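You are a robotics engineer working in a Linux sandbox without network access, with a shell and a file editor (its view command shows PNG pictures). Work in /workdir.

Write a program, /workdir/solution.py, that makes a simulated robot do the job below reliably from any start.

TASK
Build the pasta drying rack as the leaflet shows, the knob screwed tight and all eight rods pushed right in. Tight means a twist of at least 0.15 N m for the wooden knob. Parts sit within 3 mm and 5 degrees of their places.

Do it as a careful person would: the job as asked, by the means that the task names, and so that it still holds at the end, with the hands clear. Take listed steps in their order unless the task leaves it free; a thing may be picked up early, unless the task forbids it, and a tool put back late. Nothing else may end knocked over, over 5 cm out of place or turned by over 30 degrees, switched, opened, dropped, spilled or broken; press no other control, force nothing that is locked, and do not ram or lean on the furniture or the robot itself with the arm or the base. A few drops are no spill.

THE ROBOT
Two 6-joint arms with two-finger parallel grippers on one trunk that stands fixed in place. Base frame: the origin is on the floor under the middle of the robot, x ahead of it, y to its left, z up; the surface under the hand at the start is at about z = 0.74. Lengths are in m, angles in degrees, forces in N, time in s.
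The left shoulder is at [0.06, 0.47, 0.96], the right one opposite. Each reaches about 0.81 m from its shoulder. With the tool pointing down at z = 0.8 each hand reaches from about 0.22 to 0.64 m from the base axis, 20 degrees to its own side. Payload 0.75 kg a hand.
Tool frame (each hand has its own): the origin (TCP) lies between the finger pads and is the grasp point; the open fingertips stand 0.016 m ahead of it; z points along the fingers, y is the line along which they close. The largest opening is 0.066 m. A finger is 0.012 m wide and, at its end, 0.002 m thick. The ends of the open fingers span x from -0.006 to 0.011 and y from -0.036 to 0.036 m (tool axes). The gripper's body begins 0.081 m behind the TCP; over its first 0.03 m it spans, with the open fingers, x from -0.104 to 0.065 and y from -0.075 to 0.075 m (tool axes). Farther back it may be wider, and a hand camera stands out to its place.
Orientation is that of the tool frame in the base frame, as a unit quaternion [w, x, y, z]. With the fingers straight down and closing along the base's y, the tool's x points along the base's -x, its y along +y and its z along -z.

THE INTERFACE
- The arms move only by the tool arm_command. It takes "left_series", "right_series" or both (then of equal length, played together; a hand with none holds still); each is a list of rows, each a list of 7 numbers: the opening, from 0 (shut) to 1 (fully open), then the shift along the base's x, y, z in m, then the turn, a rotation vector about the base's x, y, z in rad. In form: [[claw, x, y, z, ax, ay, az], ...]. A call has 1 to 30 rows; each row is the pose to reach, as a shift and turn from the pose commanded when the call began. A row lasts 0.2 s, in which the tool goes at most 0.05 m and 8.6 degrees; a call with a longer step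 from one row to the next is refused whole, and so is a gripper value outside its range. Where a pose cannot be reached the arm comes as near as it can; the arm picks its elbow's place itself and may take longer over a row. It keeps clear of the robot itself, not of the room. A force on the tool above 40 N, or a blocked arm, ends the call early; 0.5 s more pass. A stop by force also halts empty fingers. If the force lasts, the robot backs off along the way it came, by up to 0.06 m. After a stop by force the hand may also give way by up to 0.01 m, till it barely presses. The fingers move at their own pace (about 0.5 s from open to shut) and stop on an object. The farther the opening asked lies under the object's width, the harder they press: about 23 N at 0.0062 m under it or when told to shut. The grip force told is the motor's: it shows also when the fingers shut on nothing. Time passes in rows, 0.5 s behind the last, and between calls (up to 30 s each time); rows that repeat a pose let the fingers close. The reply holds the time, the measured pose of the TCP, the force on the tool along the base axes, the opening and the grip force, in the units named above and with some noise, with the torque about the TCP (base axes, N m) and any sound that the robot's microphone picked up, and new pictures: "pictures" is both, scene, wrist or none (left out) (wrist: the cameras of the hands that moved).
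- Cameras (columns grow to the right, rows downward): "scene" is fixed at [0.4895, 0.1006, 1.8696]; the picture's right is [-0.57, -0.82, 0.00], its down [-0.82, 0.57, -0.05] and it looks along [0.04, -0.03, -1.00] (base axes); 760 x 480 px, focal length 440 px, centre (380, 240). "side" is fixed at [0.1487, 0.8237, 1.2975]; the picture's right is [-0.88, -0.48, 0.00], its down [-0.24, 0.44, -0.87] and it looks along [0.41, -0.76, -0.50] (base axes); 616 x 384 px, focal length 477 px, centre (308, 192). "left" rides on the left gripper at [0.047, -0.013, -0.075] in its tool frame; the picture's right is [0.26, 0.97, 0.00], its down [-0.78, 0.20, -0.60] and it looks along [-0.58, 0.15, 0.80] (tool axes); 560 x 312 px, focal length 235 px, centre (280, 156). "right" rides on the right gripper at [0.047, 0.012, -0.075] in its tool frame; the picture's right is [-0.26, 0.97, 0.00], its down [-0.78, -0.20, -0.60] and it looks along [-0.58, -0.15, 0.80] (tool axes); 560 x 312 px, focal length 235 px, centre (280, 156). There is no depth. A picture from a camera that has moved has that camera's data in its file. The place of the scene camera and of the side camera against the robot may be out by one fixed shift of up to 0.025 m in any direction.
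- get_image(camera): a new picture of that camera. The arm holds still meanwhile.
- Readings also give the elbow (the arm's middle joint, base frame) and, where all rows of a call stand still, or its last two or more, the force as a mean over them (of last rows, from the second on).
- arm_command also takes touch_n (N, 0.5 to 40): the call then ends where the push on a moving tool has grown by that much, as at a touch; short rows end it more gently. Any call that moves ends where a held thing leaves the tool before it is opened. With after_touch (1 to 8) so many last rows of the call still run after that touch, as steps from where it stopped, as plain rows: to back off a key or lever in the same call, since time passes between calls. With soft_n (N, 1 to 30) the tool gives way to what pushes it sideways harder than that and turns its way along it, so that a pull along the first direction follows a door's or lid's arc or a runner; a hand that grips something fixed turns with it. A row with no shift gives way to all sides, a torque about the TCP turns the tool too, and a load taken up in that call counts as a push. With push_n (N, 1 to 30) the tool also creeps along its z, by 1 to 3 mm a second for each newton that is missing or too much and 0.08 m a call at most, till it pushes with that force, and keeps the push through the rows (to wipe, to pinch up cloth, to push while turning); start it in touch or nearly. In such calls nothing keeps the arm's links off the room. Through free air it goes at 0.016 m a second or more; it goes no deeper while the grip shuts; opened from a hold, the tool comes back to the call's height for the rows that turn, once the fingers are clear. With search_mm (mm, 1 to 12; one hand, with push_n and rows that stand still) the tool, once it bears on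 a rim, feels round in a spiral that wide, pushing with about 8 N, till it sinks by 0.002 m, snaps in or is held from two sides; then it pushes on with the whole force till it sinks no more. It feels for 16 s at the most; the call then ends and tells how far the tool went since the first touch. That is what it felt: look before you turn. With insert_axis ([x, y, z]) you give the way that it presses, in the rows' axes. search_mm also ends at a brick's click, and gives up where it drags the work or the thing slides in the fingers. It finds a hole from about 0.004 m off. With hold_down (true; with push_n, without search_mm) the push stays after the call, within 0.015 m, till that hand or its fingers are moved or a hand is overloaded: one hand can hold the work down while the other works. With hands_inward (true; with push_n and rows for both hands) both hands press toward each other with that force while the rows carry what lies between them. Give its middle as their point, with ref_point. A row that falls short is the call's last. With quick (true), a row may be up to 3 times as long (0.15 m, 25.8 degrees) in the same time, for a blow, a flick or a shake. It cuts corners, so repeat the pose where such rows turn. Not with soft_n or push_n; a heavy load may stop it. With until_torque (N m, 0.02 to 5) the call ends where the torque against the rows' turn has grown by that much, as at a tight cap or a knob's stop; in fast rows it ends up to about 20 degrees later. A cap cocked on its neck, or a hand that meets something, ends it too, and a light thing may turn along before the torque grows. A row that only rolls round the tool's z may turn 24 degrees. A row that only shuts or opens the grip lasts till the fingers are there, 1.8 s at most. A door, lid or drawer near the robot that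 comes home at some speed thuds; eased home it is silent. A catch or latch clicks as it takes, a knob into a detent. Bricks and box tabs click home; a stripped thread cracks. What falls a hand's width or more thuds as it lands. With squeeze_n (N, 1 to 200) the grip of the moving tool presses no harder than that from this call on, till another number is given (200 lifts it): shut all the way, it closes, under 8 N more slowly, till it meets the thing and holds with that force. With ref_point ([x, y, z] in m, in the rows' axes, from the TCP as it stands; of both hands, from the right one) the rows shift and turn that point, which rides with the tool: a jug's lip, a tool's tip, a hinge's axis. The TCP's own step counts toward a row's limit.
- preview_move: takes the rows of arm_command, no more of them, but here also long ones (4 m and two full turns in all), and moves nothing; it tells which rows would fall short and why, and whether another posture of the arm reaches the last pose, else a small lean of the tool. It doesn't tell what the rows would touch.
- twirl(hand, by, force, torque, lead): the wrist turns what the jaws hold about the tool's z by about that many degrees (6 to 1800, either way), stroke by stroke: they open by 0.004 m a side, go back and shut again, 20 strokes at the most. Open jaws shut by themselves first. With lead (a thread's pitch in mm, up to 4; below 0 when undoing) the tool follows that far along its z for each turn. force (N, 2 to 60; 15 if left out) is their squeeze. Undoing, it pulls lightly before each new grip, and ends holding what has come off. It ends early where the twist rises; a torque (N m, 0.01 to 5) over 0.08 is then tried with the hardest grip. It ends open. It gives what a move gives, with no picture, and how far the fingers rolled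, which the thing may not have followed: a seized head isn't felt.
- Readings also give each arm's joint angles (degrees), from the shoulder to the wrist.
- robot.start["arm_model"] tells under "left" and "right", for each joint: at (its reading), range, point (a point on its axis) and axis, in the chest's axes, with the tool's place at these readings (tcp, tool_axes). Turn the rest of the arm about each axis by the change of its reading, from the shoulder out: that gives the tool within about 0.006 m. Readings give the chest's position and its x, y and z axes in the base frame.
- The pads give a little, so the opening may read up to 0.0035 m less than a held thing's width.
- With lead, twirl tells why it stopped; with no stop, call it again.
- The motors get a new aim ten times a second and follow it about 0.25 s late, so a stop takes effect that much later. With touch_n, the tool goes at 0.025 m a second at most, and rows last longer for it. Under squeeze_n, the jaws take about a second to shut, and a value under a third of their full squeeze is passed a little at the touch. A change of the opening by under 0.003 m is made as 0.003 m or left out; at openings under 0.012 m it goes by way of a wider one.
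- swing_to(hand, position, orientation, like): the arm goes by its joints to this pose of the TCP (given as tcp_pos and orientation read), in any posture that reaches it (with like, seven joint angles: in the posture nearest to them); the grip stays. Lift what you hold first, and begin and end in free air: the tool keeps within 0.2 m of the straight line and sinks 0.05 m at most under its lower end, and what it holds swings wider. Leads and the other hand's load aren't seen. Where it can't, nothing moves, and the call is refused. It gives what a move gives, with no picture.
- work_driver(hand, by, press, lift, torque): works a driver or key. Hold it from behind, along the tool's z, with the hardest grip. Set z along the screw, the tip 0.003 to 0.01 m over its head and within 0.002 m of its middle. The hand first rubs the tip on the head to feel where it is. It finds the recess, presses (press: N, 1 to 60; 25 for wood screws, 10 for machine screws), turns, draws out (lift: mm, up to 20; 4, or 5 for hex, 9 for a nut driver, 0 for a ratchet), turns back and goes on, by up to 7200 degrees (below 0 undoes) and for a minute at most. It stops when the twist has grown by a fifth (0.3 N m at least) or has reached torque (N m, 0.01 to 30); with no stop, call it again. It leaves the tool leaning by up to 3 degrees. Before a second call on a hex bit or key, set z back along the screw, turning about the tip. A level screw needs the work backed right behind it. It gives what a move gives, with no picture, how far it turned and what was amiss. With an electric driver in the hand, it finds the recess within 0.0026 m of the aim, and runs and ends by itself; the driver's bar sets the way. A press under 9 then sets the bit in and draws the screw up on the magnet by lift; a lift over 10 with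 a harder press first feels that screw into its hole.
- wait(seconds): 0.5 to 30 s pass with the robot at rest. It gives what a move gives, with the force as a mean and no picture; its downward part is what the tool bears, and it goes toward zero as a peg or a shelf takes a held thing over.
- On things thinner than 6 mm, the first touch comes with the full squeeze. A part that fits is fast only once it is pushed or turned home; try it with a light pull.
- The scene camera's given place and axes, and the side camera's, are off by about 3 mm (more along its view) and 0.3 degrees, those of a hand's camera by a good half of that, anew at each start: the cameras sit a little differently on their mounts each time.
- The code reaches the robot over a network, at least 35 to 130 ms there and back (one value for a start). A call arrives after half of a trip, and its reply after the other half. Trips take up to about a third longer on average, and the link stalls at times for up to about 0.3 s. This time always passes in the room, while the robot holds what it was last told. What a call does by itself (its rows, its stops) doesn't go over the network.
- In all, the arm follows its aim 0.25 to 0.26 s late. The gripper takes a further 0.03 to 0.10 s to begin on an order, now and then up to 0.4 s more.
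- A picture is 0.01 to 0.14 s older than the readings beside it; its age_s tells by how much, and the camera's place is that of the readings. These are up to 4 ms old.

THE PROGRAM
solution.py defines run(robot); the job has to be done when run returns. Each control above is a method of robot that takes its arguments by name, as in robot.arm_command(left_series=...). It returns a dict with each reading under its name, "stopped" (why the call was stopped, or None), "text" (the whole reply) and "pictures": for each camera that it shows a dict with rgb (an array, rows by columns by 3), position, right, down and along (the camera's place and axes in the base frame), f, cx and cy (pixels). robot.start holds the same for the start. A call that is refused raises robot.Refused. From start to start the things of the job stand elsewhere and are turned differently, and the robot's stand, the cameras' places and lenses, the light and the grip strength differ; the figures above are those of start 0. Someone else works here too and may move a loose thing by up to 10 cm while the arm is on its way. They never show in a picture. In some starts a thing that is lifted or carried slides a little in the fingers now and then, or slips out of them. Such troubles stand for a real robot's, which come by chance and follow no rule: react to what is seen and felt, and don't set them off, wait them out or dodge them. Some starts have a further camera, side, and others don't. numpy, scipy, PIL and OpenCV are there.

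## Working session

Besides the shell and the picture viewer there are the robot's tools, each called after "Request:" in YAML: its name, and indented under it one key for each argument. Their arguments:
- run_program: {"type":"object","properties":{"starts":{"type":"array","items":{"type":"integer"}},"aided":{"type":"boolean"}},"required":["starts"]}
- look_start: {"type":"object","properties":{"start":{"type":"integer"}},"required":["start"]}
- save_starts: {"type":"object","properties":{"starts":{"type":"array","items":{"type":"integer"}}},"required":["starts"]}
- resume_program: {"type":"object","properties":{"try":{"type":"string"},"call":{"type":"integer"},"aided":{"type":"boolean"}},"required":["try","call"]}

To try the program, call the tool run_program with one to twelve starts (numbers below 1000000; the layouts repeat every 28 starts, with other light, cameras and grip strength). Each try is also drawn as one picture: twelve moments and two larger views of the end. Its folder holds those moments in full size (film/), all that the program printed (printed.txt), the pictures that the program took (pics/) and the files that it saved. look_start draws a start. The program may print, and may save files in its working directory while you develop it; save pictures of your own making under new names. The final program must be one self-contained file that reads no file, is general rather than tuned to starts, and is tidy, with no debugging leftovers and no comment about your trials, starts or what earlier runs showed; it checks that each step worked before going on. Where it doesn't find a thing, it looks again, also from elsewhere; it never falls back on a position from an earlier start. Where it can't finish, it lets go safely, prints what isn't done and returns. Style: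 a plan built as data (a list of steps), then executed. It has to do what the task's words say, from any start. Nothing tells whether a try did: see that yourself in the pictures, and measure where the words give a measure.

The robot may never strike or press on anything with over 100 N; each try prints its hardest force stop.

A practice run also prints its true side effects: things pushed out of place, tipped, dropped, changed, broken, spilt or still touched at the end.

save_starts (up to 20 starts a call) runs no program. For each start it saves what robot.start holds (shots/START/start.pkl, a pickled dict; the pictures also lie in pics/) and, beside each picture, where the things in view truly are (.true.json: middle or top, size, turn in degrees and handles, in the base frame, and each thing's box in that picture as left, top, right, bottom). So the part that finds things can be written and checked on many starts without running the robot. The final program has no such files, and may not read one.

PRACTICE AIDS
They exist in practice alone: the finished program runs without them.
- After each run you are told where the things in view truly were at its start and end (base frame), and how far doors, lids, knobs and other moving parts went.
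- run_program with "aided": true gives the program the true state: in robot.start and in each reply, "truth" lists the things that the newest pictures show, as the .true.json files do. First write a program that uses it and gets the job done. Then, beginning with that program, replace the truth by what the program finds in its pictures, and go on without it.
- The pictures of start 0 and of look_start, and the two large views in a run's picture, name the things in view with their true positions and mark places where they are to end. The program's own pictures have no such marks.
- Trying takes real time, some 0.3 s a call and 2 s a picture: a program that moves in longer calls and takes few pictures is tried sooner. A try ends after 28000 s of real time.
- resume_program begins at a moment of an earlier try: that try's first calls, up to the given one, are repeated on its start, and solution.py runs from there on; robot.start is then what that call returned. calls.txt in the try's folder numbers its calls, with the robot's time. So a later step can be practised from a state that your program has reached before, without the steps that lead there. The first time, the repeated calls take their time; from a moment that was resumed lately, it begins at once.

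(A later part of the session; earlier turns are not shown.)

```bash
cd /workdir && cat > dev/kin0.py <<'E'
import pickle, time
import numpy as np
from scipy.spatial.transform import Rotation

def rx(a): c,s=np.cos(a),np.sin(a); return np.array([[1,0,0],[0,c,-s],[0,s,c]])
def ry(a): c,s=np.cos(a),np.sin(a); return np.array([[c,0,s],[0,1,0],[-s,0,c]])
def rz(a): c,s=np.cos(a),np.sin(a); return np.array([[c,-s,0],[s,c,0],[0,0,1]])
def unit(v): v=np.asarray(v,float); return v/np.linalg.norm(v)
def q2R(q): return Rotation.from_quat([q[1],q[2],q[3],q[0]]).as_matrix()
def R2q(R): x,y,z,w=Rotation.from_matrix(R).as_quat(); return [float(w),float(x),float(y),float(z)]
def logR(R): return Rotation.from_matrix(R).as_rotvec()
def expR(v): return Rotation.from_rotvec(v).as_matrix()
D=np.pi/180
SH={'left':np.array([.06,.47,.96]),'right':np.array([.06,-.47,.96])}
SG={'left':-1,'right':1}
L1,L2,L3,OFF=0.3059,0.3,0.1997,11.23*D
LO=np.array([-175,-104,2,-175,-105,-175])*D; HI=np.array([175,70,178,175,126,175])*D
def fk(h,q):
    s=SG[h]; R1=rz(s*q[0]); e=SH[h]+R1@ry(q[1]+OFF)[:,2]*L1
    R3=R1@ry(q[1]+q[2]); w=e+R3[:,2]*L2
    R=R3@rz(s*q[3])@ry(q[4])@rz(s*q[5])
    return w+R[:,2]*L3,R
def ik(h,p,R):
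    s=SG[h]; w=p-R[:,2]*L3-SH[h]; az=np.arctan2(w[1],w[0]); d=np.linalg.norm(w)
    if d>L1+L2-1e-3: return []
    a=np.arctan2(np.hypot(w[0],w[1]),w[2])
    b=np.arccos((L1*L1+d*d-L2*L2)/(2*L1*d)); c=np.arccos((L2*L2+d*d-L1*L1)/(2*L2*d))
    q2=a-b-OFF; q3=a+c-q2
    M=(rz(az)@ry(a+c)).T@R; out=[]
    for f in (1,-1):
        q5=f*np.arccos(np.clip(M[2,2],-1,1)); q4=np.arctan2(f*M[1,2],f*M[0,2]); q6=np.arctan2(f*M[2,1],-f*M[2,0])
        q=np.array([s*az,q2,q3,s*q4,q5,s*q6])
        if np.all(q>LO) and np.all(q<HI): out.append(q)
    return out
def tool(az,tilt,roll=0):
    """tilt from straight down towards azimuth az"""
    return rz(az*D)@ry(np.pi-tilt*D)@rz(roll*D)
def joints(r,h):
    j=np.array(r[h+'_joint angles'])*D
    return j[[0,1,3,4,5,6]]
class Rec:
    def __init__(s,robot):
        s.r=robot; s.log=[('start',{},robot.start)]; s.last=robot.start
        s.cmd={h:(np.array(s.last[h+'_tcp_pos']),q2R(s.last[h+'_orientation'])) for h in SH}; s.grip={h:1.0 for h in SH}
    def call(s,name,**k):
        r=getattr(s.r,name)(**k); s.log.append((name,k,r))
        if 'left_tcp_pos' in r or 'right_tcp_pos' in r: s.last={**s.last,**r}
        return r
    def save(s): pickle.dump(s.log,open('log.pkl','wb'))
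    def pose(s,h): return np.array(s.last[h+'_tcp_pos']),q2R(s.last[h+'_orientation'])
    def show(s,h,tag=''):
        p,R=s.pose(h); c,C=s.cmd[h]
        print(len(s.log)-1,tag,h,'t',s.last['time_s'],'p',p,'err mm',np.round((p-c)*1e3,1),'deg',np.round(logR(R@C.T)/D,1),'F',s.last[h+'_ft_force'],'M',s.last[h+'_moment'],'op',s.last[h+'_opening'],s.last[h+'_gripper_force'],'q',np.round(joints(s.last,h)/D),s.last['stopped'])
    def swing(s,h,p,R,like=None):
        p=np.array(p,float); sol=ik(h,p,R)
        if not sol: print('no ik',h,p); return
        q0=joints(s.last,h) if like is None else like
        q=min(sol,key=lambda q:np.abs(q-q0).sum())/D
        try: r=s.call('swing_to',hand=h,position=p.tolist(),orientation=R2q(R),like=[q[0],q[1],0,q[2],q[3],q[4],q[5]])
        except s.r.Refused as e: print('refused',e); return
        s.cmd[h]=(p,R); s.show(h,'swing'); return r
    def move(s,h,p=None,R=None,g=None,step=.03,astep=7,hold=0,**k):
        c,C=s.cmd[h]; p=c if p is None else np.array(p,float); R=C if R is None else R
        if g is not None: s.grip[h]=g
        d=p-c; w=logR(R@C.T); n=int(max(1,np.ceil(np.linalg.norm(d)/step),np.ceil(np.linalg.norm(w)/D/astep)))
        while n+hold>30:
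            f=25/n; s.move(h,c+d*f,expR(w*f)@C,step=step*1.001,astep=astep*1.001); c,C=s.cmd[h]; d=p-c; w=logR(R@C.T); n-=25
        rows=[[s.grip[h],*(d*min(i,n)/n),*(w*min(i,n)/n)] for i in range(1,n+1+hold)]
        r=s.call('arm_command',**{h+'_series':np.array(rows).tolist()},**k)
        s.cmd[h]=(p,R); s.show(h,'move'); return r
    def pic(s,cam): return s.call('get_image',camera=cam)
E
cat > dev/e1.py <<'E'
def run(robot):
    B=Rec(robot)
    try:
        t=time.time()
        r=B.swing('left',[.30,.45,1.05],tool(0,40)); print(r['text']); print(r.keys())
        B.swing('right',[.30,-.45,1.05],tool(0,40))
        r=B.pic('scene'); print(r['text'],r.keys(),{k:v for k,v in r['pictures']['scene'].items() if k!='rgb'})
        B.swing('right',[.62,-.2,.93],tool(15,35)); B.pic('right')
        r=B.move('right',[.68,-.15,.89],tool(15,35),pictures='wrist'); print(r['text'],r.keys(),{k:v for k,v in r['pictures']['right'].items() if k!='rgb'})
        r=B.move('right',[.68,-.15,.83],tool(15,35),pictures='wrist')
        B.move('right',[.557,-.363,.85],tool(12,10),pictures='wrist')
        B.move('right',[.557,-.363,.80],tool(12,10),pictures='wrist')
        B.move('right',[.72,-.375,.80],tool(8,50),pictures='both')
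        B.swing('left',[.70,.30,.90],tool(-15,70)); B.pic('left')
        B.move('left',[.75,.29,.95],tool(-27,70),pictures='wrist')
        B.move('left',[.75,.30,.87],tool(-27,60),pictures='both')
        B.move('left',[.66,.43,.82],tool(-5,40),pictures='wrist')
        B.move('left',[.53,.375,.82],tool(0,0),pictures='wrist')
        B.move('left',[.48,.09,.82],tool(-40,20),pictures='wrist')
        B.move('left',[.63,.13,.80],tool(-30,45),pictures='both')
        r=B.call('wait',seconds=1); print(r['text'])
        r=B.call('preview_move',left_series=[[1,.3,0,0,0,0,0]]); print(r)
        print(time.time()-t)
    finally: B.save()
E
cat dev/kin0.py dev/e1.py > solution.py
```

```text
(no output)
```

Request:
run_program:
  starts: [0]
  aided: true

```text
start 0: the program ran to its end; ended at 28 s after 20 calls; force stops 0; side effects: none; picture: runs/004_start0/film.png
truly, at the start (base frame, m): marble foot middle [0.481, 0.09, 0.752], turned 59.0 degrees; square post middle [0.815, 0.269, 0.886], turned -117.0 degrees; pale hub middle [0.668, 0.109, 0.753], turned -173.0 degrees; green spacer middle [0.557, -0.363, 0.751], turned 119.0 degrees; dark hub middle [0.697, 0.429, 0.753], turned -40.0 degrees; rod middle [0.529, 0.435, 0.76], turned -93.0 degrees; rod middle [0.527, 0.395, 0.76], turned -93.0 degrees; rod middle [0.525, 0.355, 0.76], turned -93.0 degrees; rod middle [0.523, 0.315, 0.76], turned -93.0 degrees; rod middle [0.559, -0.163, 0.76], turned -113.0 degrees; rod middle [0.544, -0.2, 0.76], turned -113.0 degrees; rod middle [0.528, -0.237, 0.76], turned -113.0 degrees; rod middle [0.513, -0.273, 0.76], turned -113.0 degrees; wooden knob middle [0.766, -0.37, 0.755], turned -179.0 degrees; rod rest middle [0.536, -0.218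, 0.749], turned -113.0 degrees; rod rest middle [0.526, 0.375, 0.749], turned -93.0 degrees
truly, at the end (base frame, m): marble foot middle [0.481, 0.09, 0.752], turned 59.0 degrees; square post middle [0.815, 0.269, 0.886], turned -117.0 degrees; pale hub middle [0.668, 0.109, 0.753], turned -173.0 degrees; green spacer middle [0.557, -0.363, 0.751], turned 119.0 degrees; dark hub middle [0.697, 0.429, 0.753], turned -40.0 degrees; rod middle [0.529, 0.435, 0.76], turned -93.0 degrees; rod middle [0.527, 0.395, 0.76], turned -93.0 degrees; rod middle [0.525, 0.355, 0.76], turned -93.0 degrees; rod middle [0.523, 0.315, 0.76], turned -93.0 degrees; rod middle [0.559, -0.163, 0.76], turned -113.0 degrees; rod middle [0.544, -0.2, 0.76], turned -113.0 degrees; rod middle [0.528, -0.237, 0.76], turned -113.0 degrees; rod middle [0.513, -0.273, 0.76], turned -113.0 degrees; wooden knob middle [0.766, -0.37, 0.755], turned -179.0 degrees; post holder middle [0.815, 0.269, 0.755], turned -117.0 degrees; rod rest middle [0.536, -0.218, 0.749], turned -113.0 degrees
0.0 degrees; no clear posture reaches the last pose from here)', 'left hand would fall short': 'row 1 (row 1: joint 2 at its end (1 is at the shoulder); short by 0.299 m and 0.0 degrees; no clear posture reaches the last pose from here)', 'truth': [{'name': 'marble foot', 'centre': [0.481, 0.09, 0.752], 'size': [0.15, 0.15, 0.024], 'yaw': 59.0, 'tilt': 0, 'foot_top_z': [0.74, 0.764]}, {'name': 'square post', 'centre': [0.815, 0.269, 0.886], 'size': [0.024, 0.024, 0.27], 'yaw': -117.0, 'tilt': 0, 'foot_top_z': [0.751, 1.021]}, {'name': 'pale hub', 'centre': [0.668, 0.109, 0.753], 'size': [0.06, 0.06, 0.026], 'yaw': -173.0, 'tilt': 0, 'foot_top_z': [0.74, 0.766]}, {'name': 'green spacer', 'centre': [0.557, -0.363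, 0.751], 'size': [0.028, 0.028, 0.022], 'yaw': 119.0, 'tilt': 0, 'foot_top_z': [0.74, 0.762]}, {'name': 'dark hub', 'centre': [0.697, 0.429, 0.753], 'size': [0.06, 0.06, 0.026], 'yaw': -40.0, 'tilt': 0, 'foot_top_z': [0.74, 0.766]}, {'name': 'rod', 'centre': [0.529, 0.435, 0.76], 'size': [0.012, 0.012, 0.17], 'yaw': -93.0, 'tilt': 90, 'foot_top_z': [0.754, 0.766]}, {'name': 'rod', 'centre': [0.527, 0.395, 0.76], 'size': [0.012, 0.012, 0.17], 'yaw': -93.0, 'tilt': 90, 'foot_top_z': [0.754, 0.766]}, {'name': 'rod', 'centre': [0.525, 0.355, 0.76], 'size': [0.012, 0.012, 0.17], 'yaw': -93.0, 'tilt': 90, 'foot_top_z': [0.754, 0.766]}, {'name': 'rod', 'centre': [0.523, 0.315, 0.76], 'size': [0.012, 0.012, 0.17], 'yaw': -93.0, 'tilt': 90, 'foot_top_z': [0.754, 0.766]}, {'name': 'rod', 'centre': [0.559, -0.163, 0.76], 'size': [0.012, 0.012, 0.17], 'yaw': -113.0, 'tilt': 90, 'foot_top_z': [0.754, 0.766]}, {'name': 'rod', 'centre': [0.544, -0.2, 0.76], 'size': [0.012, 0.012, 0.17], 'yaw': -113.0, 'tilt': 90, 'foot_top_z': [0.754, 0.766]}, {'name': 'rod', 'centre': [0.528, -0.237, 0.76], 'size': [0.012, 0.012, 0.17], 'yaw': -113.0, 'tilt': 90, 'foot_top_z': [0.754, 0.766]}, {'name': 'rod', 'centre': [0.513, -0.273, 0.76], 'size': [0.012, 0.012, 0.17], 'yaw': -113.0, 'tilt': 90, 'foot_top_z': [0.754, 0.766]}, {'name': 'wooden knob', 'centre': [0.766, -0.37, 0.755], 'size': [0.032, 0.032, 0.031], 'yaw': -179.0, 'tilt': 0, 'foot_top_z': [0.74, 0.771]}, {'name': 'post holder', 'centre': [0.815, 0.269, 0.755], 'size': [0.08, 0.08, 0.03], 'yaw': -117.0, 'tilt': 0, 'foot_top_z': [0.74, 0.77]}, {'name': 'rod rest', 'centre': [0.536, -0.218, 0.749], 'size': [0.16, 0.13, 0.019], 'yaw': -113.0, 'tilt': 0, 'foot_top_z': [0.74, 0.759]}], 'pictures': {}}
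30.161829710006714
```

```bash
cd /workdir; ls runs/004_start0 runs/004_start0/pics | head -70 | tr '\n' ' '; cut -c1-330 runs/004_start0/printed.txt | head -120
```

```text
runs/004_start0: calls.txt film film.png log.pkl pics printed.txt solution.py  runs/004_start0/pics: 000_left.json 000_left.png 000_right.json 000_right.png 000_scene.json 000_scene.png 000_side.json 000_side.png 003_scene.json 003_scene.png 005_right.json 005_right.png 006_right.json 006_right.png 007_right.json 007_right.png 008_right.json 008_right.png 010_right.json 010_right.png 011_right.json 011_right.png 011_scene.json 011_scene.png 013_left.json 013_left.png 014_left.json 014_left.png 015_left.json 015_left.png 015_scene.json 015_scene.png 016_left.json 016_left.png 017_left.json 017_left.png 018_left.json 018_left.png 020_left.json 020_left.png 020_scene.json 020_scene.png 1 swing left t 2.0 p [0.301  0.4493 1.0468] err mm [ 1.  -0.7 -3.2] deg [0.1 1.3 0. ] F [5.8, -1.6, 5.4] M [-0.03, 0.21, 0.08] op 0.066 0.1 q [ 10. -48. 138.  -8.  52.  13.] None
time_s: 2.0
left_tcp_pos: [0.301, 0.4493, 1.0468]
left_orientation: [0.331, 0.0, 0.943, 0.001]
left_ft_force: [5.8, -1.6, 5.4]
left_moment: [-0.03, 0.21, 0.08]
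left_opening: 0.066
left_gripper_force: 0.1
left_joint angles: [10.3, -47.8, 0.0, 138.4, -8.3, 51.5, 13.2]
left_elbow: [-0.1191, 0.5031, 1.206]
right_tcp_pos: [0.368, -0.1994, 1.0187]
right_orientation: [-0.004, -0.002, 1.0, -0.003]
right_ft_force: [-2.5, -1.5, -2.4]
right_moment: [0.18, -0.07, 0.0]
right_opening: 0.066
right_gripper_force: 0.0
right_joint angles: [41.3, 10.4, 0.0, 84.5, 0.0, 85.6, 41.1]
right_elbow: [0.145, -0.3961, 1.244]
chest position: [0.0001, -0.0001, 0.9599]
chest axes: [[1.0, 0.0001, 0.0], [-0.0001, 1.0, 0.0], [0.0, 0.0, 1.0]]
dict_keys(['stopped', 'text', 'time_s', 'left_tcp_pos', 'left_orientation', 'left_ft_force', 'left_moment', 'left_opening', 'left_gripper_force', 'left_joint angles', 'left_elbow', 'right_tcp_pos', 'right_orientation', 'right_ft_force', 'right_moment', 'right_opening', 'right_gripper_force', 'right_joint angles', 'right_elbow', 
2 swing right t 3.9 p [ 0.3004 -0.4486  1.0462] err mm [ 0.4  1.4 -3.8] deg [ 0.3  1.4 -0. ] F [6.0, 2.6, 5.4] M [0.05, 0.25, -0.07] op 0.066 0.2 q [ 10. -48. 138.  -8.  51.  13.] None
taken dict_keys(['stopped', 'text', 'taken', 'truth', 'pictures']) {'position': array([0.4895, 0.1006, 1.8696]), 'right': array([-0.5726, -0.8199,  0.    ]), 'down': array([-0.819 ,  0.572 , -0.0458]), 'along': array([ 0.0376, -0.0262, -0.9989]), 'f': 440.2, 'cx': 380.0, 'cy': 240.0, 'age_s': 0.067}
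4 swing right t 6.4 p [ 0.6165 -0.2035  0.9209] err mm [-3.5 -3.5 -9.1] deg [-0.6  1.3 -0.2] F [-11.8, -7.2, 0.1] M [-0.09, 0.24, 0.01] op 0.066 0.0 q [ 28.  35.  71. -11.  42.  19.] None
6 move right t 7.6 p [ 0.6773 -0.1523  0.8769] err mm [ -2.7  -2.3 -13.1] deg [-0.5  1.1 -0.4] F [-18.0, -10.9, -1.0] M [0.06, -0.19, 0.06] op 0.066 0.1 q [ 30.  59.  36. -11.  53.  19.] None
time_s: 7.6
left_tcp_pos: [0.3002, 0.4498, 1.0456]
left_orientation: [0.333, 0.0, 0.943, 0.002]
left_ft_force: [4.7, -1.2, 2.4]
left_moment: [0.01, 0.2, 0.01]
left_opening: 0.066
left_gripper_force: 0.1
left_joint angles: [10.3, -48.0, 0.0, 138.7, -8.5, 51.2, 13.2]
left_elbow: [-0.1198, 0.5032, 1.205]
right_tcp_pos: [0.6773, -0.1523, 0.8769]
right_orientation: [0.289, -0.122, 0.949, 0.035]
right_ft_force: [-18.0, -10.9, -1.0]
right_moment: [0.06, -0.19, 0.06]
right_opening: 0.066
right_gripper_force: 0.1
right_joint angles: [29.7, 58.7, 0.0, 35.5, -10.6, 53.4, 18.8]
right_elbow: [0.31, -0.3278, 1.0653]
right joints allow a turn about the tool's z of: [150.0, -190.0]
chest position: [0.0001, -0.0001, 0.9599]
chest axes: [[1.0, 0.0, 0.0], [0.0, 1.0, 0.0], [0.0, 0.0, 1.0]] dict_keys(['stopped', 'text', 'time_s', 'left_tcp_pos', 'left_orientation', 'left_ft_force', 'left_moment', 'left_opening', 'left_gripper_force', 'left_joint angles', 'left_elbow', 'right_tcp_pos', 'right_orientation', 'right_ft_force', 'right_moment', 'right_openin
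7 move right t 8.8 p [ 0.6772 -0.1506  0.8233] err mm [-2.8 -0.6 -6.7] deg [-0.3  0.8  0. ] F [-2.1, -1.2, 3.5] M [-0.06, 0.19, -0.07] op 0.066 0.0 q [ 30.  62.  40. -12.  46.  20.] None
8 move right t 11.2 p [ 0.5527 -0.362   0.8263] err mm [ -4.3   1.  -23.7] deg [-0.5  2.1 -0.1] F [12.3, 3.1, -4.2] M [0.09, -0.2, -0.03] op 0.066 0.0 q [12. 34. 86. -0. 52.  1.] None
9 move right t 12.2 p [ 0.5545 -0.3617  0.7978] err mm [-2.5  1.3 -2.2] deg [-0.   0.3 -0.1] F [2.1, 1.3, 3.6] M [0.02, 0.25, -0.02] op 0.066 0.1 q [12. 36. 88. -0. 46.  0.] None
10 move right t 13.9 p [ 0.71   -0.3749  0.7907] err mm [-10.    0.1  -9.3] deg [-0.   2.   0.2] F [-11.5, -1.5, 3.4] M [0.03, 0.21, -0.04] op 0.066 0.1 q [ 8. 50. 77. -1.  5.  1.] None
11 swing left t 16.4 p [0.6952 0.3035 0.8882] err mm [ -4.8   3.5 -11.8] deg [0.6 1.6 0.1] F [-12.2, 3.8, 2.9] M [0.02, 0.23, 0.06] op 0.066 0.0 q [ 15.  40.  89.  -1. -17.   0.] None
13 move left t 17.8 p [0.7474 0.2899 0.9385] err mm [ -2.6  -0.1 -11.5] deg [-0.2  1.2  0.5] F [-11.9, 2.6, 5.7] M [0.08, 0.05, 0.13] op 0.066 0.0 q [ 10.  45.  68. -85. -15.  79.] None
14 move left t 18.9 p [0.7439 0.2986 0.8591] err mm [ -6.1  -1.4 -10.9] deg [ 0.2  1.2 -0.2] F [-13.0, 0.9, 5.1] M [0.05, -0.09, 0.19] op 0.066 0.0 q [  10.   52.   65. -110.  -16.  102.] None
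15 move left t 20.7 p [0.6539 0.4274 0.7925] err mm [ -6.1  -2.6 -27.5] deg [-0.1  2.3 -0.2] F [12.8, -0.1, -6.0] M [-0.01, -0.16, 0.02] op 0.066 0.1 q [   4.   42.   88. -175.  -12.  174.] None
16 move left t 21.5 p [0.6428 0.4268 0.7946] err mm [112.8  51.8 -25.4] deg [ -2.1 -34.2  -4.3] F [12.5, -0.8, -7.0] M [-0.04, -0.21, -0.01] op 0.066 0.0 q [   4.   40.   89. -176.  -16.  176.] None
17 move left t 24.1 p [0.5952 0.1459 0.8093] err mm [115.2  55.9 -10.7] deg [-23.3 -26.6  -4.5] F [-7.8, 5.2, 5.9] M [0.23, 0.04, 0.12] op 0.066 0.0 q [ 27.  44.  90. -60. -16.  48.] None
18 move left t 25.9 p [0.7339 0.179  0.7877] err mm [103.9  49.  -12.3] deg [-15.9 -29.3  -5.4] F [-13.6, 5.7, 7.2] M [0.18, 0.14, 0.05] op 0.066 0.1 q [ 19.  70.  56. -32. -28.  24.] None
time_s: 27.4
left_tcp_pos: [0.7344, 0.179, 0.7881]
left_orientation: [0.608, 0.244, 0.735, -0.174]
left_ft_force: [-12.5, 5.3, 7.1]
left_mean force: [-13.64, 5.43, 7.64]
left_moment: [0.16, 0.11, 0.06]
left_opening: 0.066
left_gripper_force: 0.0
left_joint angles: [19.4, 70.1, 0.0, 56.3, -32.5, -28.2, 23.8]
left_elbow: [0.345, 0.37, 1.0061]
right_tcp_pos: [0.7133, -0.3754, 0.7911]
right_orientation: [0.411, -0.065, 0.909, 0.03]
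right_ft_force: [-4.4, -0.7, 2.3]
right_mean force: [-4.49, -0.17, 3.15]
right_moment: [-0.04, 0.13, 0.04]
right_opening: 0.066
right_gripper_force: 0.0
right_joint angles: [8.2, 50.8, 0.0, 76.1, 0.4, 4.4, -0.3]
right_elbow: [0.3271, -0.4309, 1.1031]
chest position: [0.0001, -0.0001, 0.9599]
chest axes: [[1.0, 0.0, 0.0], [0.0, 1.0, 0.0], [0.0, 0.0, 1.0]]
{'stopped': None, 'text': 'left hand would fall short: row 1 (row 1: joint 2 at its end (1 is at the shoulder); short by 0.299 m and 0.0 degrees; no clear posture reaches the last pose from here)', 'left hand would fall short': 'row 1 (row 1: joint 2 at its end (1 is at the shoulder); short by 0.299 m and 0.0 degrees; no clear p
30.161829710006714
```

```bash
cd /workdir && cat > dev/mont.py <<'E'
import sys
from PIL import Image, ImageDraw
# usage: mont.py out cols scale files...
out,cols,sc=sys.argv[1],int(sys.argv[2]),float(sys.argv[3]); fs=sys.argv[4:]
ims=[Image.open(f).convert('RGB') for f in fs]
ims=[i.resize((int(i.width*sc),int(i.height*sc)),Image.LANCZOS) for i in ims]
w=max(i.width for i in ims);h=max(i.height for i in ims)
m=Image.new('RGB',(w*cols,h*((len(ims)+cols-1)//cols)))
for k,(i,f) in enumerate(zip(ims,fs)):
    ImageDraw.Draw(i).text((3,3),f.split('/')[-1],fill=(255,255,0)); m.paste(i,((k%cols)*w,(k//cols)*h))
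m.save(out)
E
P=runs/004_start0/pics; python3 dev/mont.py pics/m1.png 2 1.4 $P/005_right.png $P/006_right.png $P/007_right.png $P/008_right.png $P/010_right.png $P/011_right.png;  python3 dev/mont.py pics/m2.png 2 1.4 $P/01[3-8]_left.png
```

```text
(no output)
```

View /workdir/pics/m1.png

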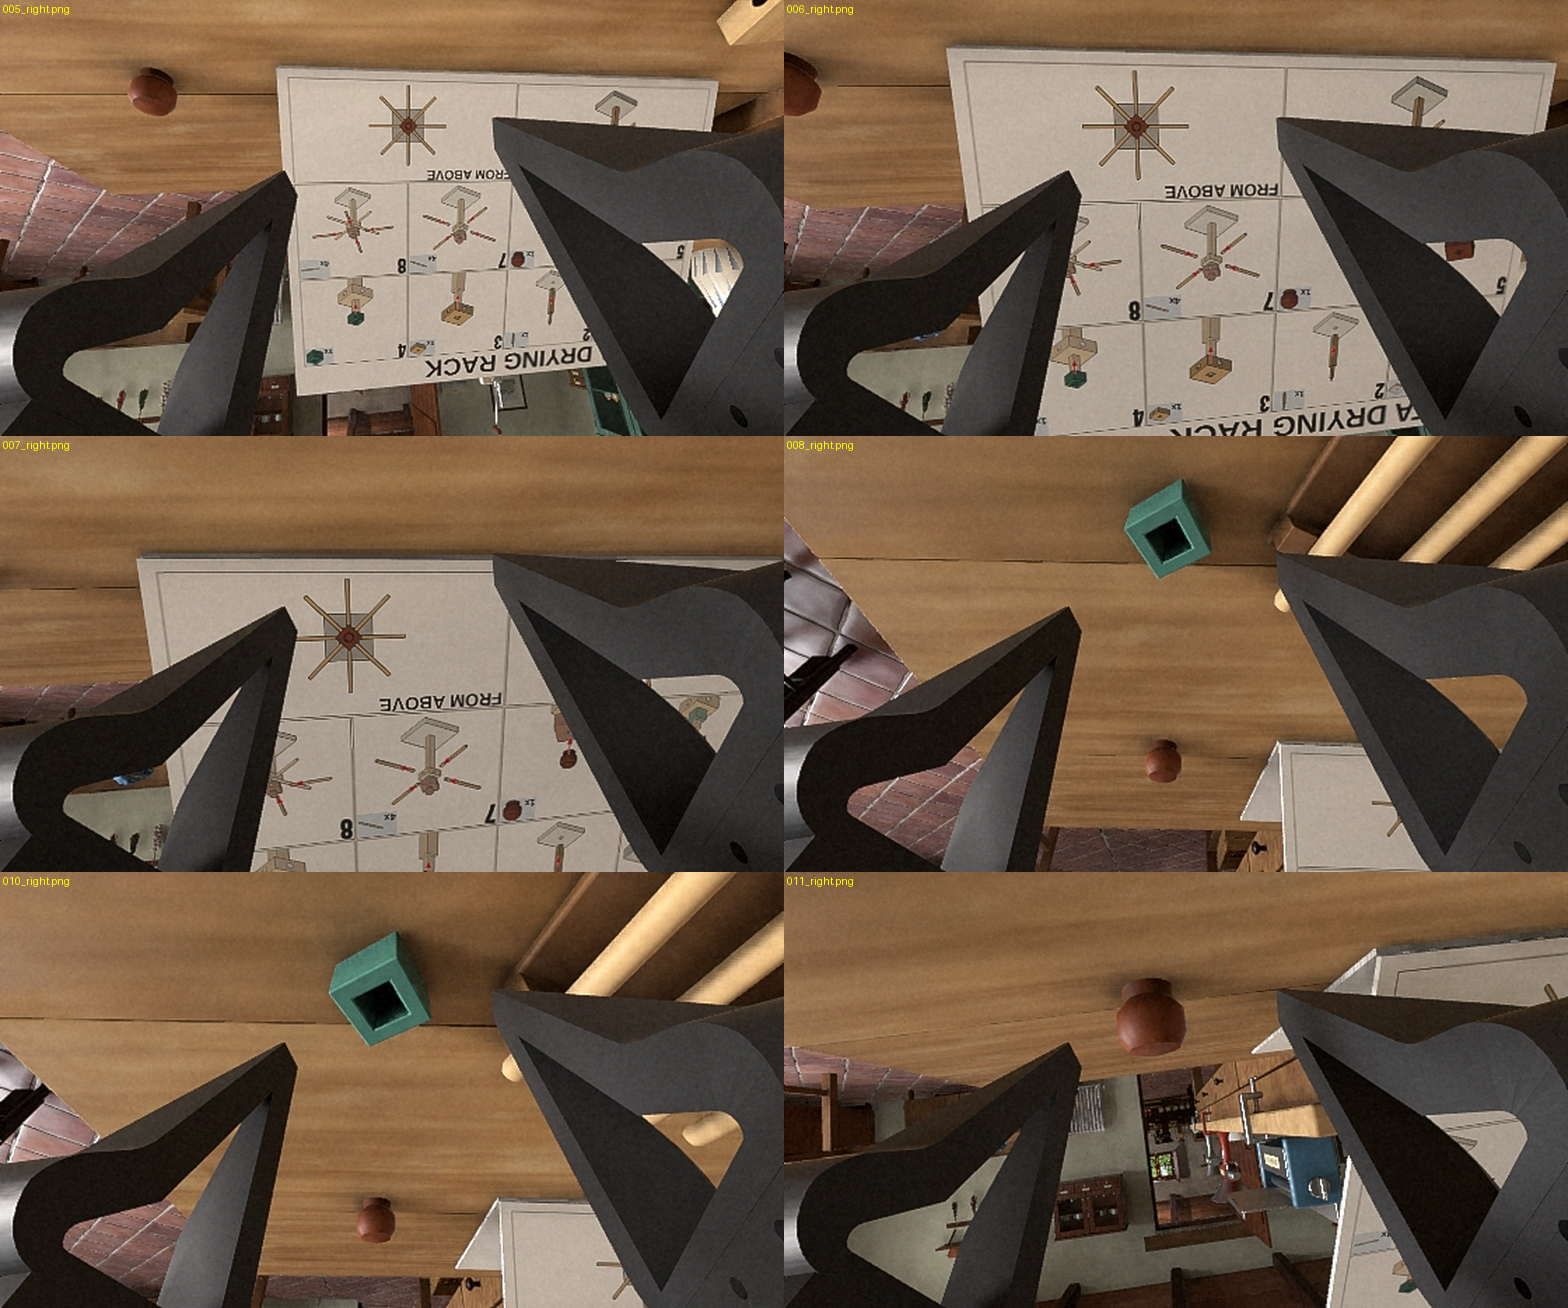

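View /workdir/pics/m2.png

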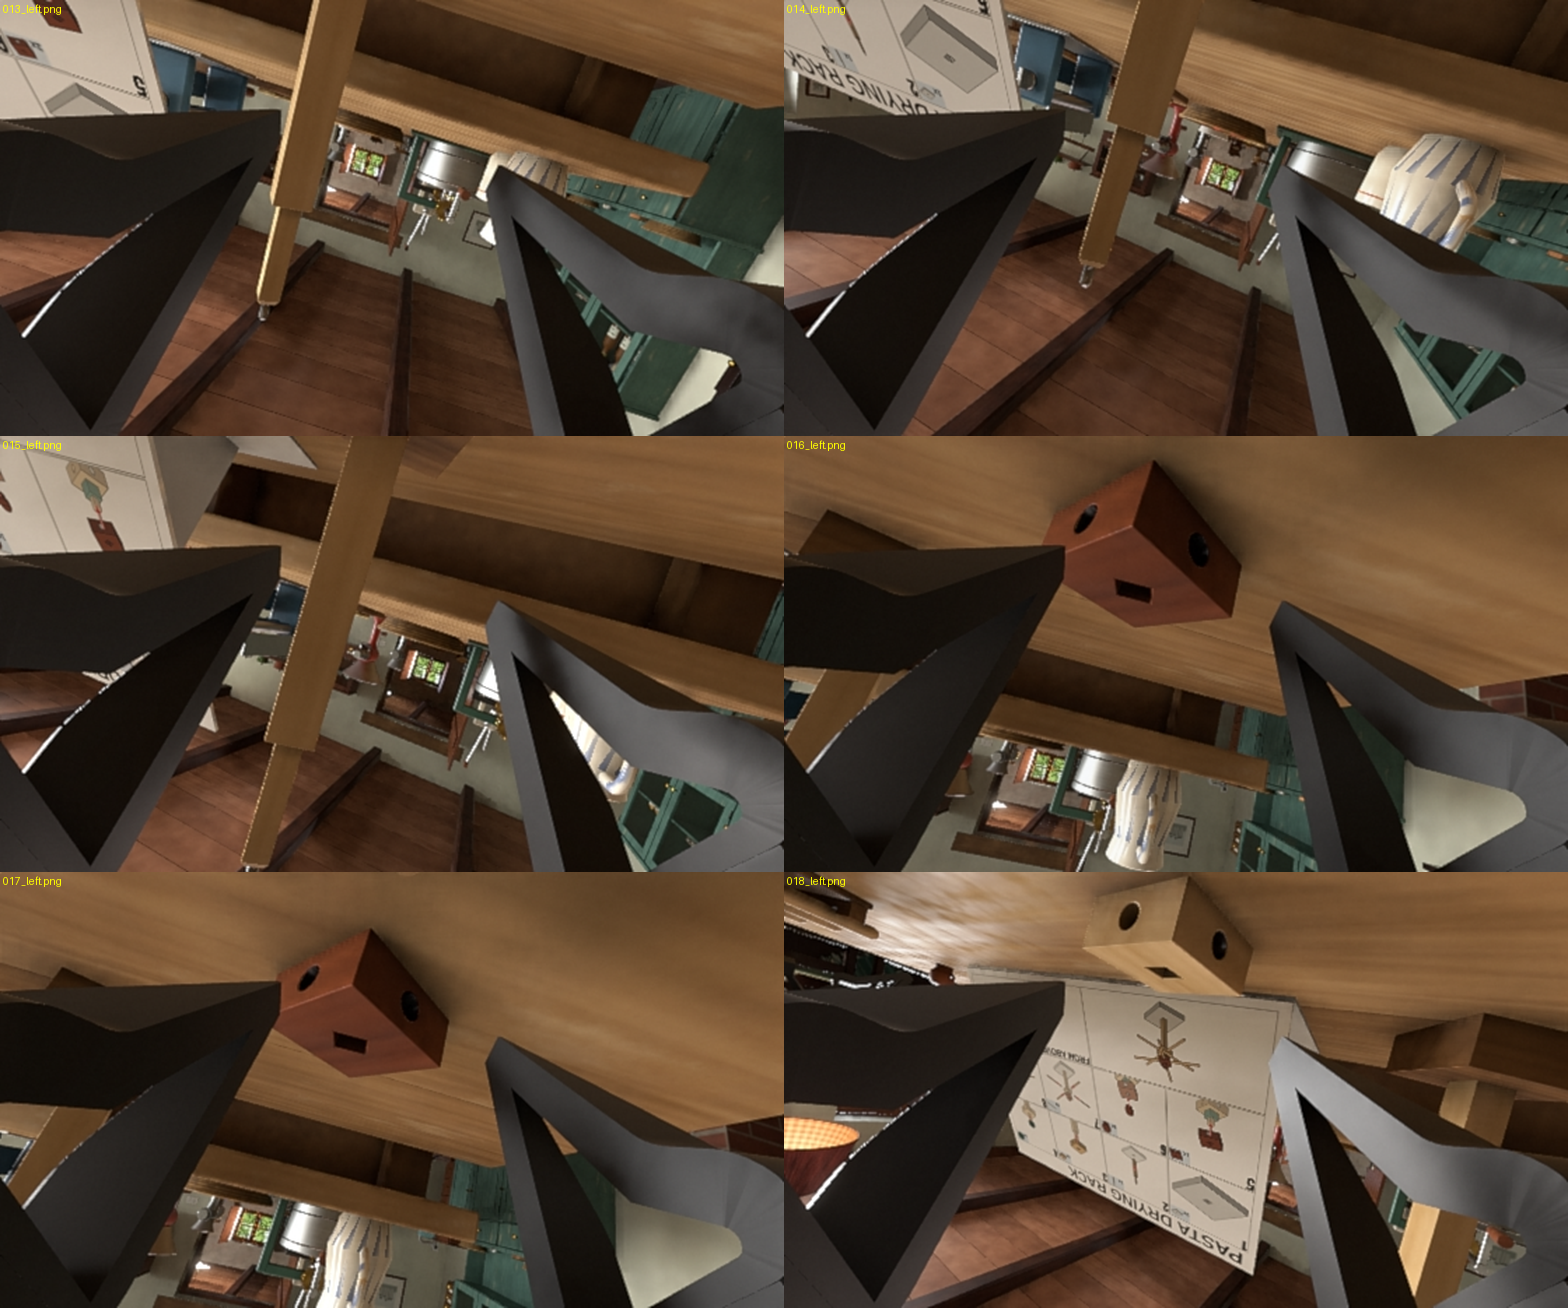

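```bash
cd /workdir && cat > dev/e2.py <<'E'
def run(robot):
    B=Rec(robot); rec=[]
    try:
        B.swing('left',[.30,.45,1.05],tool(0,40))
        h='right'
        for p,R in (([.52,-.05,1.0],tool(30,45)),([.42,-.25,.86],tool(10,0))):
            B.swing(h,p,R)
            q0=min(ik(h,np.array(p),R),key=lambda q:np.abs(q-joints(B.last,h)).sum())
            def note(qc):
                pm,Rm=B.pose(h); qm=min(ik(h,pm,Rm),key=lambda q:np.abs(q-q0).sum())
                rec.append((B.last['time_s'],qc,qm,joints(B.last,h),B.last[h+'_ft_force'],B.last[h+'_moment']))
            note(q0)
            for w in (.5,.5,1,2,4,8): B.call('wait',seconds=w); note(q0)
            for a in list(np.arange(.25,3.1,.25))+list(np.arange(2.75,-3.1,-.25))+list(np.arange(-2.75,.1,.25)):
                q=q0+a*D*np.array([1,1,-1,1,1,1])
                B.move(h,*fk(h,q)); note(q)
                if abs(a)==3:
                    for w in (.5,2,4): B.call('wait',seconds=w); note(q)
    finally:
        B.save(); pickle.dump(rec,open('rec.pkl','wb'))
E
cat dev/kin0.py dev/e2.py | sed 's/^        print(len(s.log)-1,tag/        if 0: print(len(s.log)-1,tag/' > solution.py
```

```text
(no output)
```

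Request:
run_program:
  starts: [0]
  aided: true

```text
start 0: the program ran to its end; ended at 152 s after 123 calls; force stops 0; side effects: none; picture: runs/005_start0/film.png
truly, at the start (base frame, m): marble foot middle [0.481, 0.09, 0.752], turned 59.0 degrees; square post middle [0.815, 0.269, 0.886], turned -117.0 degrees; pale hub middle [0.668, 0.109, 0.753], turned -173.0 degrees; green spacer middle [0.557, -0.363, 0.751], turned 119.0 degrees; dark hub middle [0.697, 0.429, 0.753], turned -40.0 degrees; rod middle [0.529, 0.435, 0.76], turned -93.0 degrees; rod middle [0.527, 0.395, 0.76], turned -93.0 degrees; rod middle [0.525, 0.355, 0.76], turned -93.0 degrees; rod middle [0.523, 0.315, 0.76], turned -93.0 degrees; rod middle [0.559, -0.163, 0.76], turned -113.0 degrees; rod middle [0.544, -0.2, 0.76], turned -113.0 degrees; rod middle [0.528, -0.237, 0.76], turned -113.0 degrees; rod middle [0.513, -0.273, 0.76], turned -113.0 degrees; wooden knob middle [0.766, -0.37, 0.755], turned -179.0 degrees; rod rest middle [0.536, -0.218, 0.749], turned -113.0 degrees; rod rest middle [0.526, 0.375, 0.749], turned -93.0 degrees
truly, at the end (base frame, m): marble foot middle [0.481, 0.09, 0.752], turned 59.0 degrees; square post middle [0.815, 0.269, 0.886], turned -117.0 degrees; pale hub middle [0.668, 0.109, 0.753], turned -173.0 degrees; green spacer middle [0.557, -0.363, 0.751], turned 119.0 degrees; dark hub middle [0.697, 0.429, 0.753], turned -40.0 degrees; rod middle [0.529, 0.435, 0.76], turned -93.0 degrees; rod middle [0.527, 0.395, 0.76], turned -93.0 degrees; rod middle [0.525, 0.355, 0.76], turned -93.0 degrees; rod middle [0.523, 0.315, 0.76], turned -93.0 degrees; rod middle [0.559, -0.163, 0.76], turned -113.0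 degrees; rod middle [0.544, -0.2, 0.76], turned -113.0 degrees; rod middle [0.528, -0.237, 0.76], turned -113.0 degrees; rod middle [0.513, -0.273, 0.76], turned -113.0 degrees; wooden knob middle [0.766, -0.37, 0.755], turned -179.0 degrees; rod rest middle [0.536, -0.218, 0.749], turned -113.0 degrees; rod rest middle [0.526, 0.375, 0.749], turned -93.0 degrees
```

```bash
cd /workdir; python3 -c "import matplotlib; print(matplotlib.__version__)"; python3 - <<'E'
import pickle,numpy as np
np.set_printoptions(precision=2,suppress=True,linewidth=200,sign=' ',floatmode='fixed')
r=pickle.load(open('runs/005_start0/rec.pkl','rb'));D=np.pi/180
n=len(r)//2
for part,st in ((r[:n],1),(r[n:],3)):
    q0=part[0][1]
    for t,qc,qm,qj,F,M in part[::st]:
        print(t,'%5.2f'%((qc-q0)[0]/D),(qm-q0)/D,F)
E
```

```text
3.7  0.00 [-0.26  0.19  0.94  0.62  0.45  0.00] [-8.0, -9.2, -1.4]
4.8  0.00 [-0.09  0.26  0.90 -0.32  0.12  0.22] [-6.7, -7.5, 1.3]
5.9  0.00 [-0.07  0.29  0.84 -0.32  0.16  0.22] [-5.6, -6.8, -0.2]
7.4  0.00 [-0.06  0.34  0.73 -0.31  0.22  0.22] [-5.6, -6.0, -0.1]
10.0  0.00 [-0.08  0.43  0.60 -0.14  0.18  0.10] [-4.7, -5.2, 1.5]
14.6  0.00 [-0.02  0.50  0.48 -0.18  0.25  0.16] [-3.4, -4.9, 0.1]
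23.1  0.00 [ 0.03  0.64  0.39 -0.26  0.22  0.27] [-2.7, -2.4, 0.4]
23.9  0.25 [ 0.08  0.60  0.39  0.35  0.39  0.23] [-8.5, -10.3, -1.8]
24.7  0.50 [ 0.47  0.68  0.39  0.30  0.37  0.66] [-6.8, -7.2, -1.3]
25.4  0.75 [ 0.50  0.71  0.41  0.81  0.42  0.77] [-8.1, -8.7, -0.4]
26.2  1.00 [ 0.95  1.16 -0.07  0.74  0.87  1.22] [-8.9, -9.8, -1.7]
27.1  1.25 [ 1.18  1.45 -0.51  0.89  1.41  1.43] [-5.3, -7.2, 0.1]
27.9  1.50 [ 1.36  1.70 -0.63  1.28  1.41  1.66] [-9.1, -10.9, -2.2]
28.7  1.75 [ 1.69  2.03 -0.77  1.20  1.46  2.21] [-7.9, -10.2, -1.6]
29.5  2.00 [ 1.85  2.37 -1.27  1.91  1.84  2.06] [-8.8, -9.7, -2.6]
30.3  2.25 [ 2.14  2.58 -1.48  2.12  2.07  2.47] [-8.9, -10.9, -2.4]
31.0  2.50 [ 2.38  2.78 -1.95  2.71  2.88  2.51] [-9.3, -11.2, -2.4]
31.8  2.75 [ 2.72  3.10 -2.14  2.42  3.03  2.91] [-7.7, -10.3, -0.5]
32.6  3.00 [ 2.88  3.28 -2.23  2.91  3.05  2.95] [-7.8, -11.2, -2.6]
33.7  3.00 [ 2.97  3.30 -2.22  2.81  3.04  3.11] [-7.1, -10.2, -2.3]
36.2  3.00 [ 3.00  3.36 -2.35  2.81  3.12  3.12] [-7.2, -7.9, -1.3]
40.8  3.00 [ 3.03  3.49 -2.54  2.80  3.18  3.14] [-4.7, -5.1, -0.4]
41.6  2.75 [ 2.98  3.48 -2.50  2.89  3.10  2.89] [-6.6, -7.8, -1.1]
42.3  2.50 [ 2.60  3.53 -2.63  2.85  2.84  2.69] [2.5, 4.3, 3.8]
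43.1  2.25 [ 2.48  3.58 -2.51  2.48  2.46  2.44] [3.8, 4.4, 3.0]
44.0  2.00 [ 2.18  3.51 -2.24  2.07  2.13  1.91] [5.2, 4.4, 1.9]
44.7  1.75 [ 1.91  3.54 -2.30  2.09  2.42  1.61] [4.6, 5.7, 1.3]
45.5  1.50 [ 1.71  3.51 -1.79  1.73  1.98  1.47] [6.8, 8.4, 2.0]
46.3  1.25 [ 1.38  3.54 -1.62  1.73  1.89  1.20] [6.9, 9.1, 0.3]
47.0  1.00 [ 1.18  3.46 -1.25  1.06  1.50  1.46] [5.7, 8.1, -1.0]
47.9  0.75 [ 0.86  3.47 -1.03  1.37  1.39  0.27] [8.6, 11.5, 0.5]
48.7  0.50 [ 0.75  3.45 -0.68  0.77  1.05  0.45] [10.7, 11.6, -0.3]
49.4  0.25 [ 0.39  3.18 -0.48  0.66  0.65  0.18] [10.4, 11.7, -0.1]
50.2  0.00 [ 0.06  3.02 -0.36  0.74  0.44 -0.43] [9.3, 10.5, -0.9]
51.0 -0.25 [-0.05  2.79 -0.14  0.23  0.28 -0.24] [10.8, 11.0, -0.1]
51.8 -0.50 [-0.35  2.54  0.16  0.05  0.22 -0.30] [10.5, 12.3, -0.5]
52.6 -0.75 [-0.68  1.92  1.20 -0.45 -0.89 -0.68] [11.6, 11.6, -0.8]
53.4 -1.00 [-0.98  1.88  1.21 -0.59 -0.85 -1.03] [9.9, 10.1, -1.4]
54.3 -1.25 [-1.20  1.71  1.20 -1.06 -0.91 -1.51] [8.8, 9.7, -1.8]
55.0 -1.50 [-1.36  1.36  1.27 -1.30 -0.81 -1.37] [11.6, 10.8, -1.1]
55.8 -1.75 [-1.61  1.31  1.29 -1.35 -0.81 -1.72] [8.4, 9.6, -0.8]
56.6 -2.00 [-1.83  0.88  1.85 -1.75 -1.51 -1.72] [10.1, 10.3, -1.0]
57.3 -2.25 [-2.15  0.60  2.28 -1.89 -2.02 -2.41] [10.5, 10.9, -0.2]
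58.1 -2.50 [-2.40  0.26  2.47 -1.87 -1.93 -2.83] [10.7, 10.8, 0.6]
58.9 -2.75 [-2.54 -0.02  2.90 -2.61 -2.33 -2.98] [11.7, 12.0, -0.1]
59.6 -3.00 [-2.76 -0.34  3.25 -2.90 -2.81 -2.96] [11.7, 10.9, -0.7]
60.7 -3.00 [-2.78 -0.37  3.27 -2.87 -2.80 -3.00] [11.4, 10.6, -0.7]
63.3 -3.00 [-2.83 -0.47  3.38 -2.83 -2.84 -3.07] [8.8, 8.6, 0.1]
67.9 -3.00 [-2.84 -0.64  3.61 -3.06 -3.01 -2.80] [7.4, 7.7, -0.3]
68.6 -2.75 [-2.85 -0.66  3.68 -2.94 -2.98 -2.62] [2.9, 2.0, -2.9]
69.4 -2.50 [-2.66 -0.68  3.60 -2.55 -2.56 -2.71] [-1.4, -2.4, -3.9]
70.3 -2.25 [-2.31 -0.69  3.07 -2.50 -2.25 -2.31] [-4.0, -4.3, -3.9]
71.2 -2.00 [-2.06 -0.77  3.17 -2.43 -2.37 -1.69] [-4.8, -4.2, -3.1]
71.9 -1.75 [-1.89 -0.70  2.86 -2.02 -2.02 -1.72] [-5.0, -5.8, -3.2]
72.7 -1.50 [-1.62 -0.70  2.74 -1.99 -1.80 -1.25] [-4.5, -5.7, -1.9]
73.5 -1.25 [-1.34 -0.73  2.21 -1.61 -1.10 -1.13] [-7.6, -7.2, -2.8]
74.3 -1.00 [-1.13 -0.72  2.02 -1.28 -0.98 -0.78] [-8.6, -8.9, -2.1]
75.0 -0.75 [-0.84 -0.57  1.72 -1.18 -0.96 -0.45] [-8.8, -9.9, -1.7]
75.8 -0.50 [-0.61 -0.09  1.16 -0.87 -0.59 -0.19] [-9.3, -11.0, -2.3]
76.6 -0.25 [-0.45 -0.04  1.07 -0.38 -0.42 -0.09] [-7.1, -8.5, -1.6]
77.3  0.00 [-0.15  0.09  0.98 -0.39 -0.37  0.37] [-5.7, -5.9, 0.7]
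78.6  0.00 [ 0.16  2.52 -0.24 -0.25 -0.39 -0.03] [9.3, 6.5, -4.3]
82.3  0.00 [ 0.05  2.35 -0.03  0.05 -0.17 -0.19] [7.6, 5.3, -4.2]
98.0  0.00 [ 0.02  1.90  0.23 -0.01 -0.08 -0.08] [3.2, 1.9, -2.7]
100.3  0.75 [ 0.54  1.81  0.05  0.63  0.45  0.67] [-4.9, -3.5, -1.9]
102.6  1.50 [ 1.32  1.91 -0.95  1.38  1.53  1.43] [-5.8, -5.1, 0.3]
105.0  2.25 [ 2.00  2.39 -1.68  2.09  2.37  1.98] [-8.0, -5.7, 0.2]
107.3  3.00 [ 2.74  3.20 -2.41  2.89  2.93  3.12] [-8.6, -4.9, 0.8]
115.5  3.00 [ 2.88  3.35 -2.77  2.89  3.15  3.16] [-4.7, -4.4, 2.0]
117.8  2.25 [ 2.34  3.35 -2.32  2.48  2.39  2.22] [4.1, 2.7, 1.1]
120.1  1.50 [ 1.70  3.39 -1.91  1.73  2.02  1.72] [3.9, 4.8, -1.3]
122.4  0.75 [ 0.87  3.28 -0.72  0.84  0.82  0.89] [9.6, 7.0, -3.3]
124.7  0.00 [ 0.18  2.61 -0.37  0.24  0.47  0.06] [9.1, 7.0, -3.8]
127.0 -0.75 [-0.86  1.77  0.53 -0.41 -0.36 -0.96] [10.1, 7.2, -2.8]
129.3 -1.50 [-1.34  0.88  1.40 -1.14 -1.34 -1.63] [9.8, 6.0, -3.0]
131.7 -2.25 [-2.24  0.39  1.99 -2.06 -1.98 -2.12] [10.2, 5.1, -2.9]
134.0 -3.00 [-2.76 -0.68  3.03 -2.82 -2.82 -2.65] [9.9, 6.4, -3.6]
142.2 -3.00 [-2.80 -0.93  3.25 -2.94 -3.01 -2.51] [5.5, 3.1, -2.6]
144.6 -2.25 [-2.33 -0.91  2.78 -2.38 -2.36 -2.26] [-4.2, -3.7, -2.3]
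146.9 -1.50 [-1.53 -0.95  1.88 -1.69 -1.53 -1.41] [-7.0, -5.3, -0.3]
149.2 -0.75 [-0.92 -0.45  1.25 -1.21 -0.81 -0.60] [-8.2, -5.3, -0.2]
151.5  0.00 [-0.21 -0.12  0.76 -0.37 -0.23 -0.35] [-8.0, -6.7, 0.7]Traceback (most recent call last):
  File "<string>", line 1, in <module>
    import matplotlib; print(matplotlib.__version__)
    ^^^^^^^^^^^^^^^^^
ModuleNotFoundError: No module named 'matplotlib'
```

```bash
cd /workdir
cat > dev/e3.py <<'E'
def run(robot):
    B=Rec(robot); rng=np.random.default_rng(1)
    T={t['name']:t for t in robot.start['truth']}
    F=np.array(T['marble foot']['centre'])
    try:
        B.swing('left',[.30,.45,1.05],tool(0,40))
        h='right'
        p=np.array([.52,-.05,1.0]); R=tool(30,45)
        if abs(F[0]-.481)<.002:
            B.swing(h,p,R)
            for i in range(6): B.move(h)
            for ax in range(3):
                for i in range(8): p=p+np.eye(3)[ax]*(.0005 if ax<2 else -.0005); B.move(h,p)
        B.swing('right',[.30,-.45,1.05],tool(0,40))
        B.pic('scene')
        for h in ('right','left'):
            n=0
            s=SG[h]
            cam=np.array([.047,.012*s,-.075]); al=unit([-.576,-.153*s,.803])
            az0=np.arctan2(*(F-SH[h])[1::-1])/D
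            poses=[]
            while len(poses)<22:
                roll=rng.choice([0,0,90,-90,160,-160])+rng.uniform(-20,20)
                R=tool(az0+rng.uniform(-50,50),rng.uniform(-10,85),roll)
                a=R@al
                if a[2]>-.45: continue
                a=unit(a+rng.normal(0,.1,3)+R[:,0]*.2)
                p=F-a*rng.uniform(.2,.33)-R@cam
                if p[2]<.87 or p[0]>.6: continue
                sol=[q for q in ik(h,p,R) if abs(q[3])<100*D]
                if not sol: continue
                poses.append((sol[0][5],p,R,sol[0]))
            for _,p,R,q in sorted(poses,key=lambda x:x[0]):
                if B.swing(h,p,R,like=q): B.call('wait',seconds=.5); B.pic(h)
            B.swing(h,[.30,-.45*s,1.05],tool(0,40),like=np.zeros(6))
    finally:
        B.save()
E
cat dev/kin0.py dev/e3.py > solution.py
```

```text
(no output)
```

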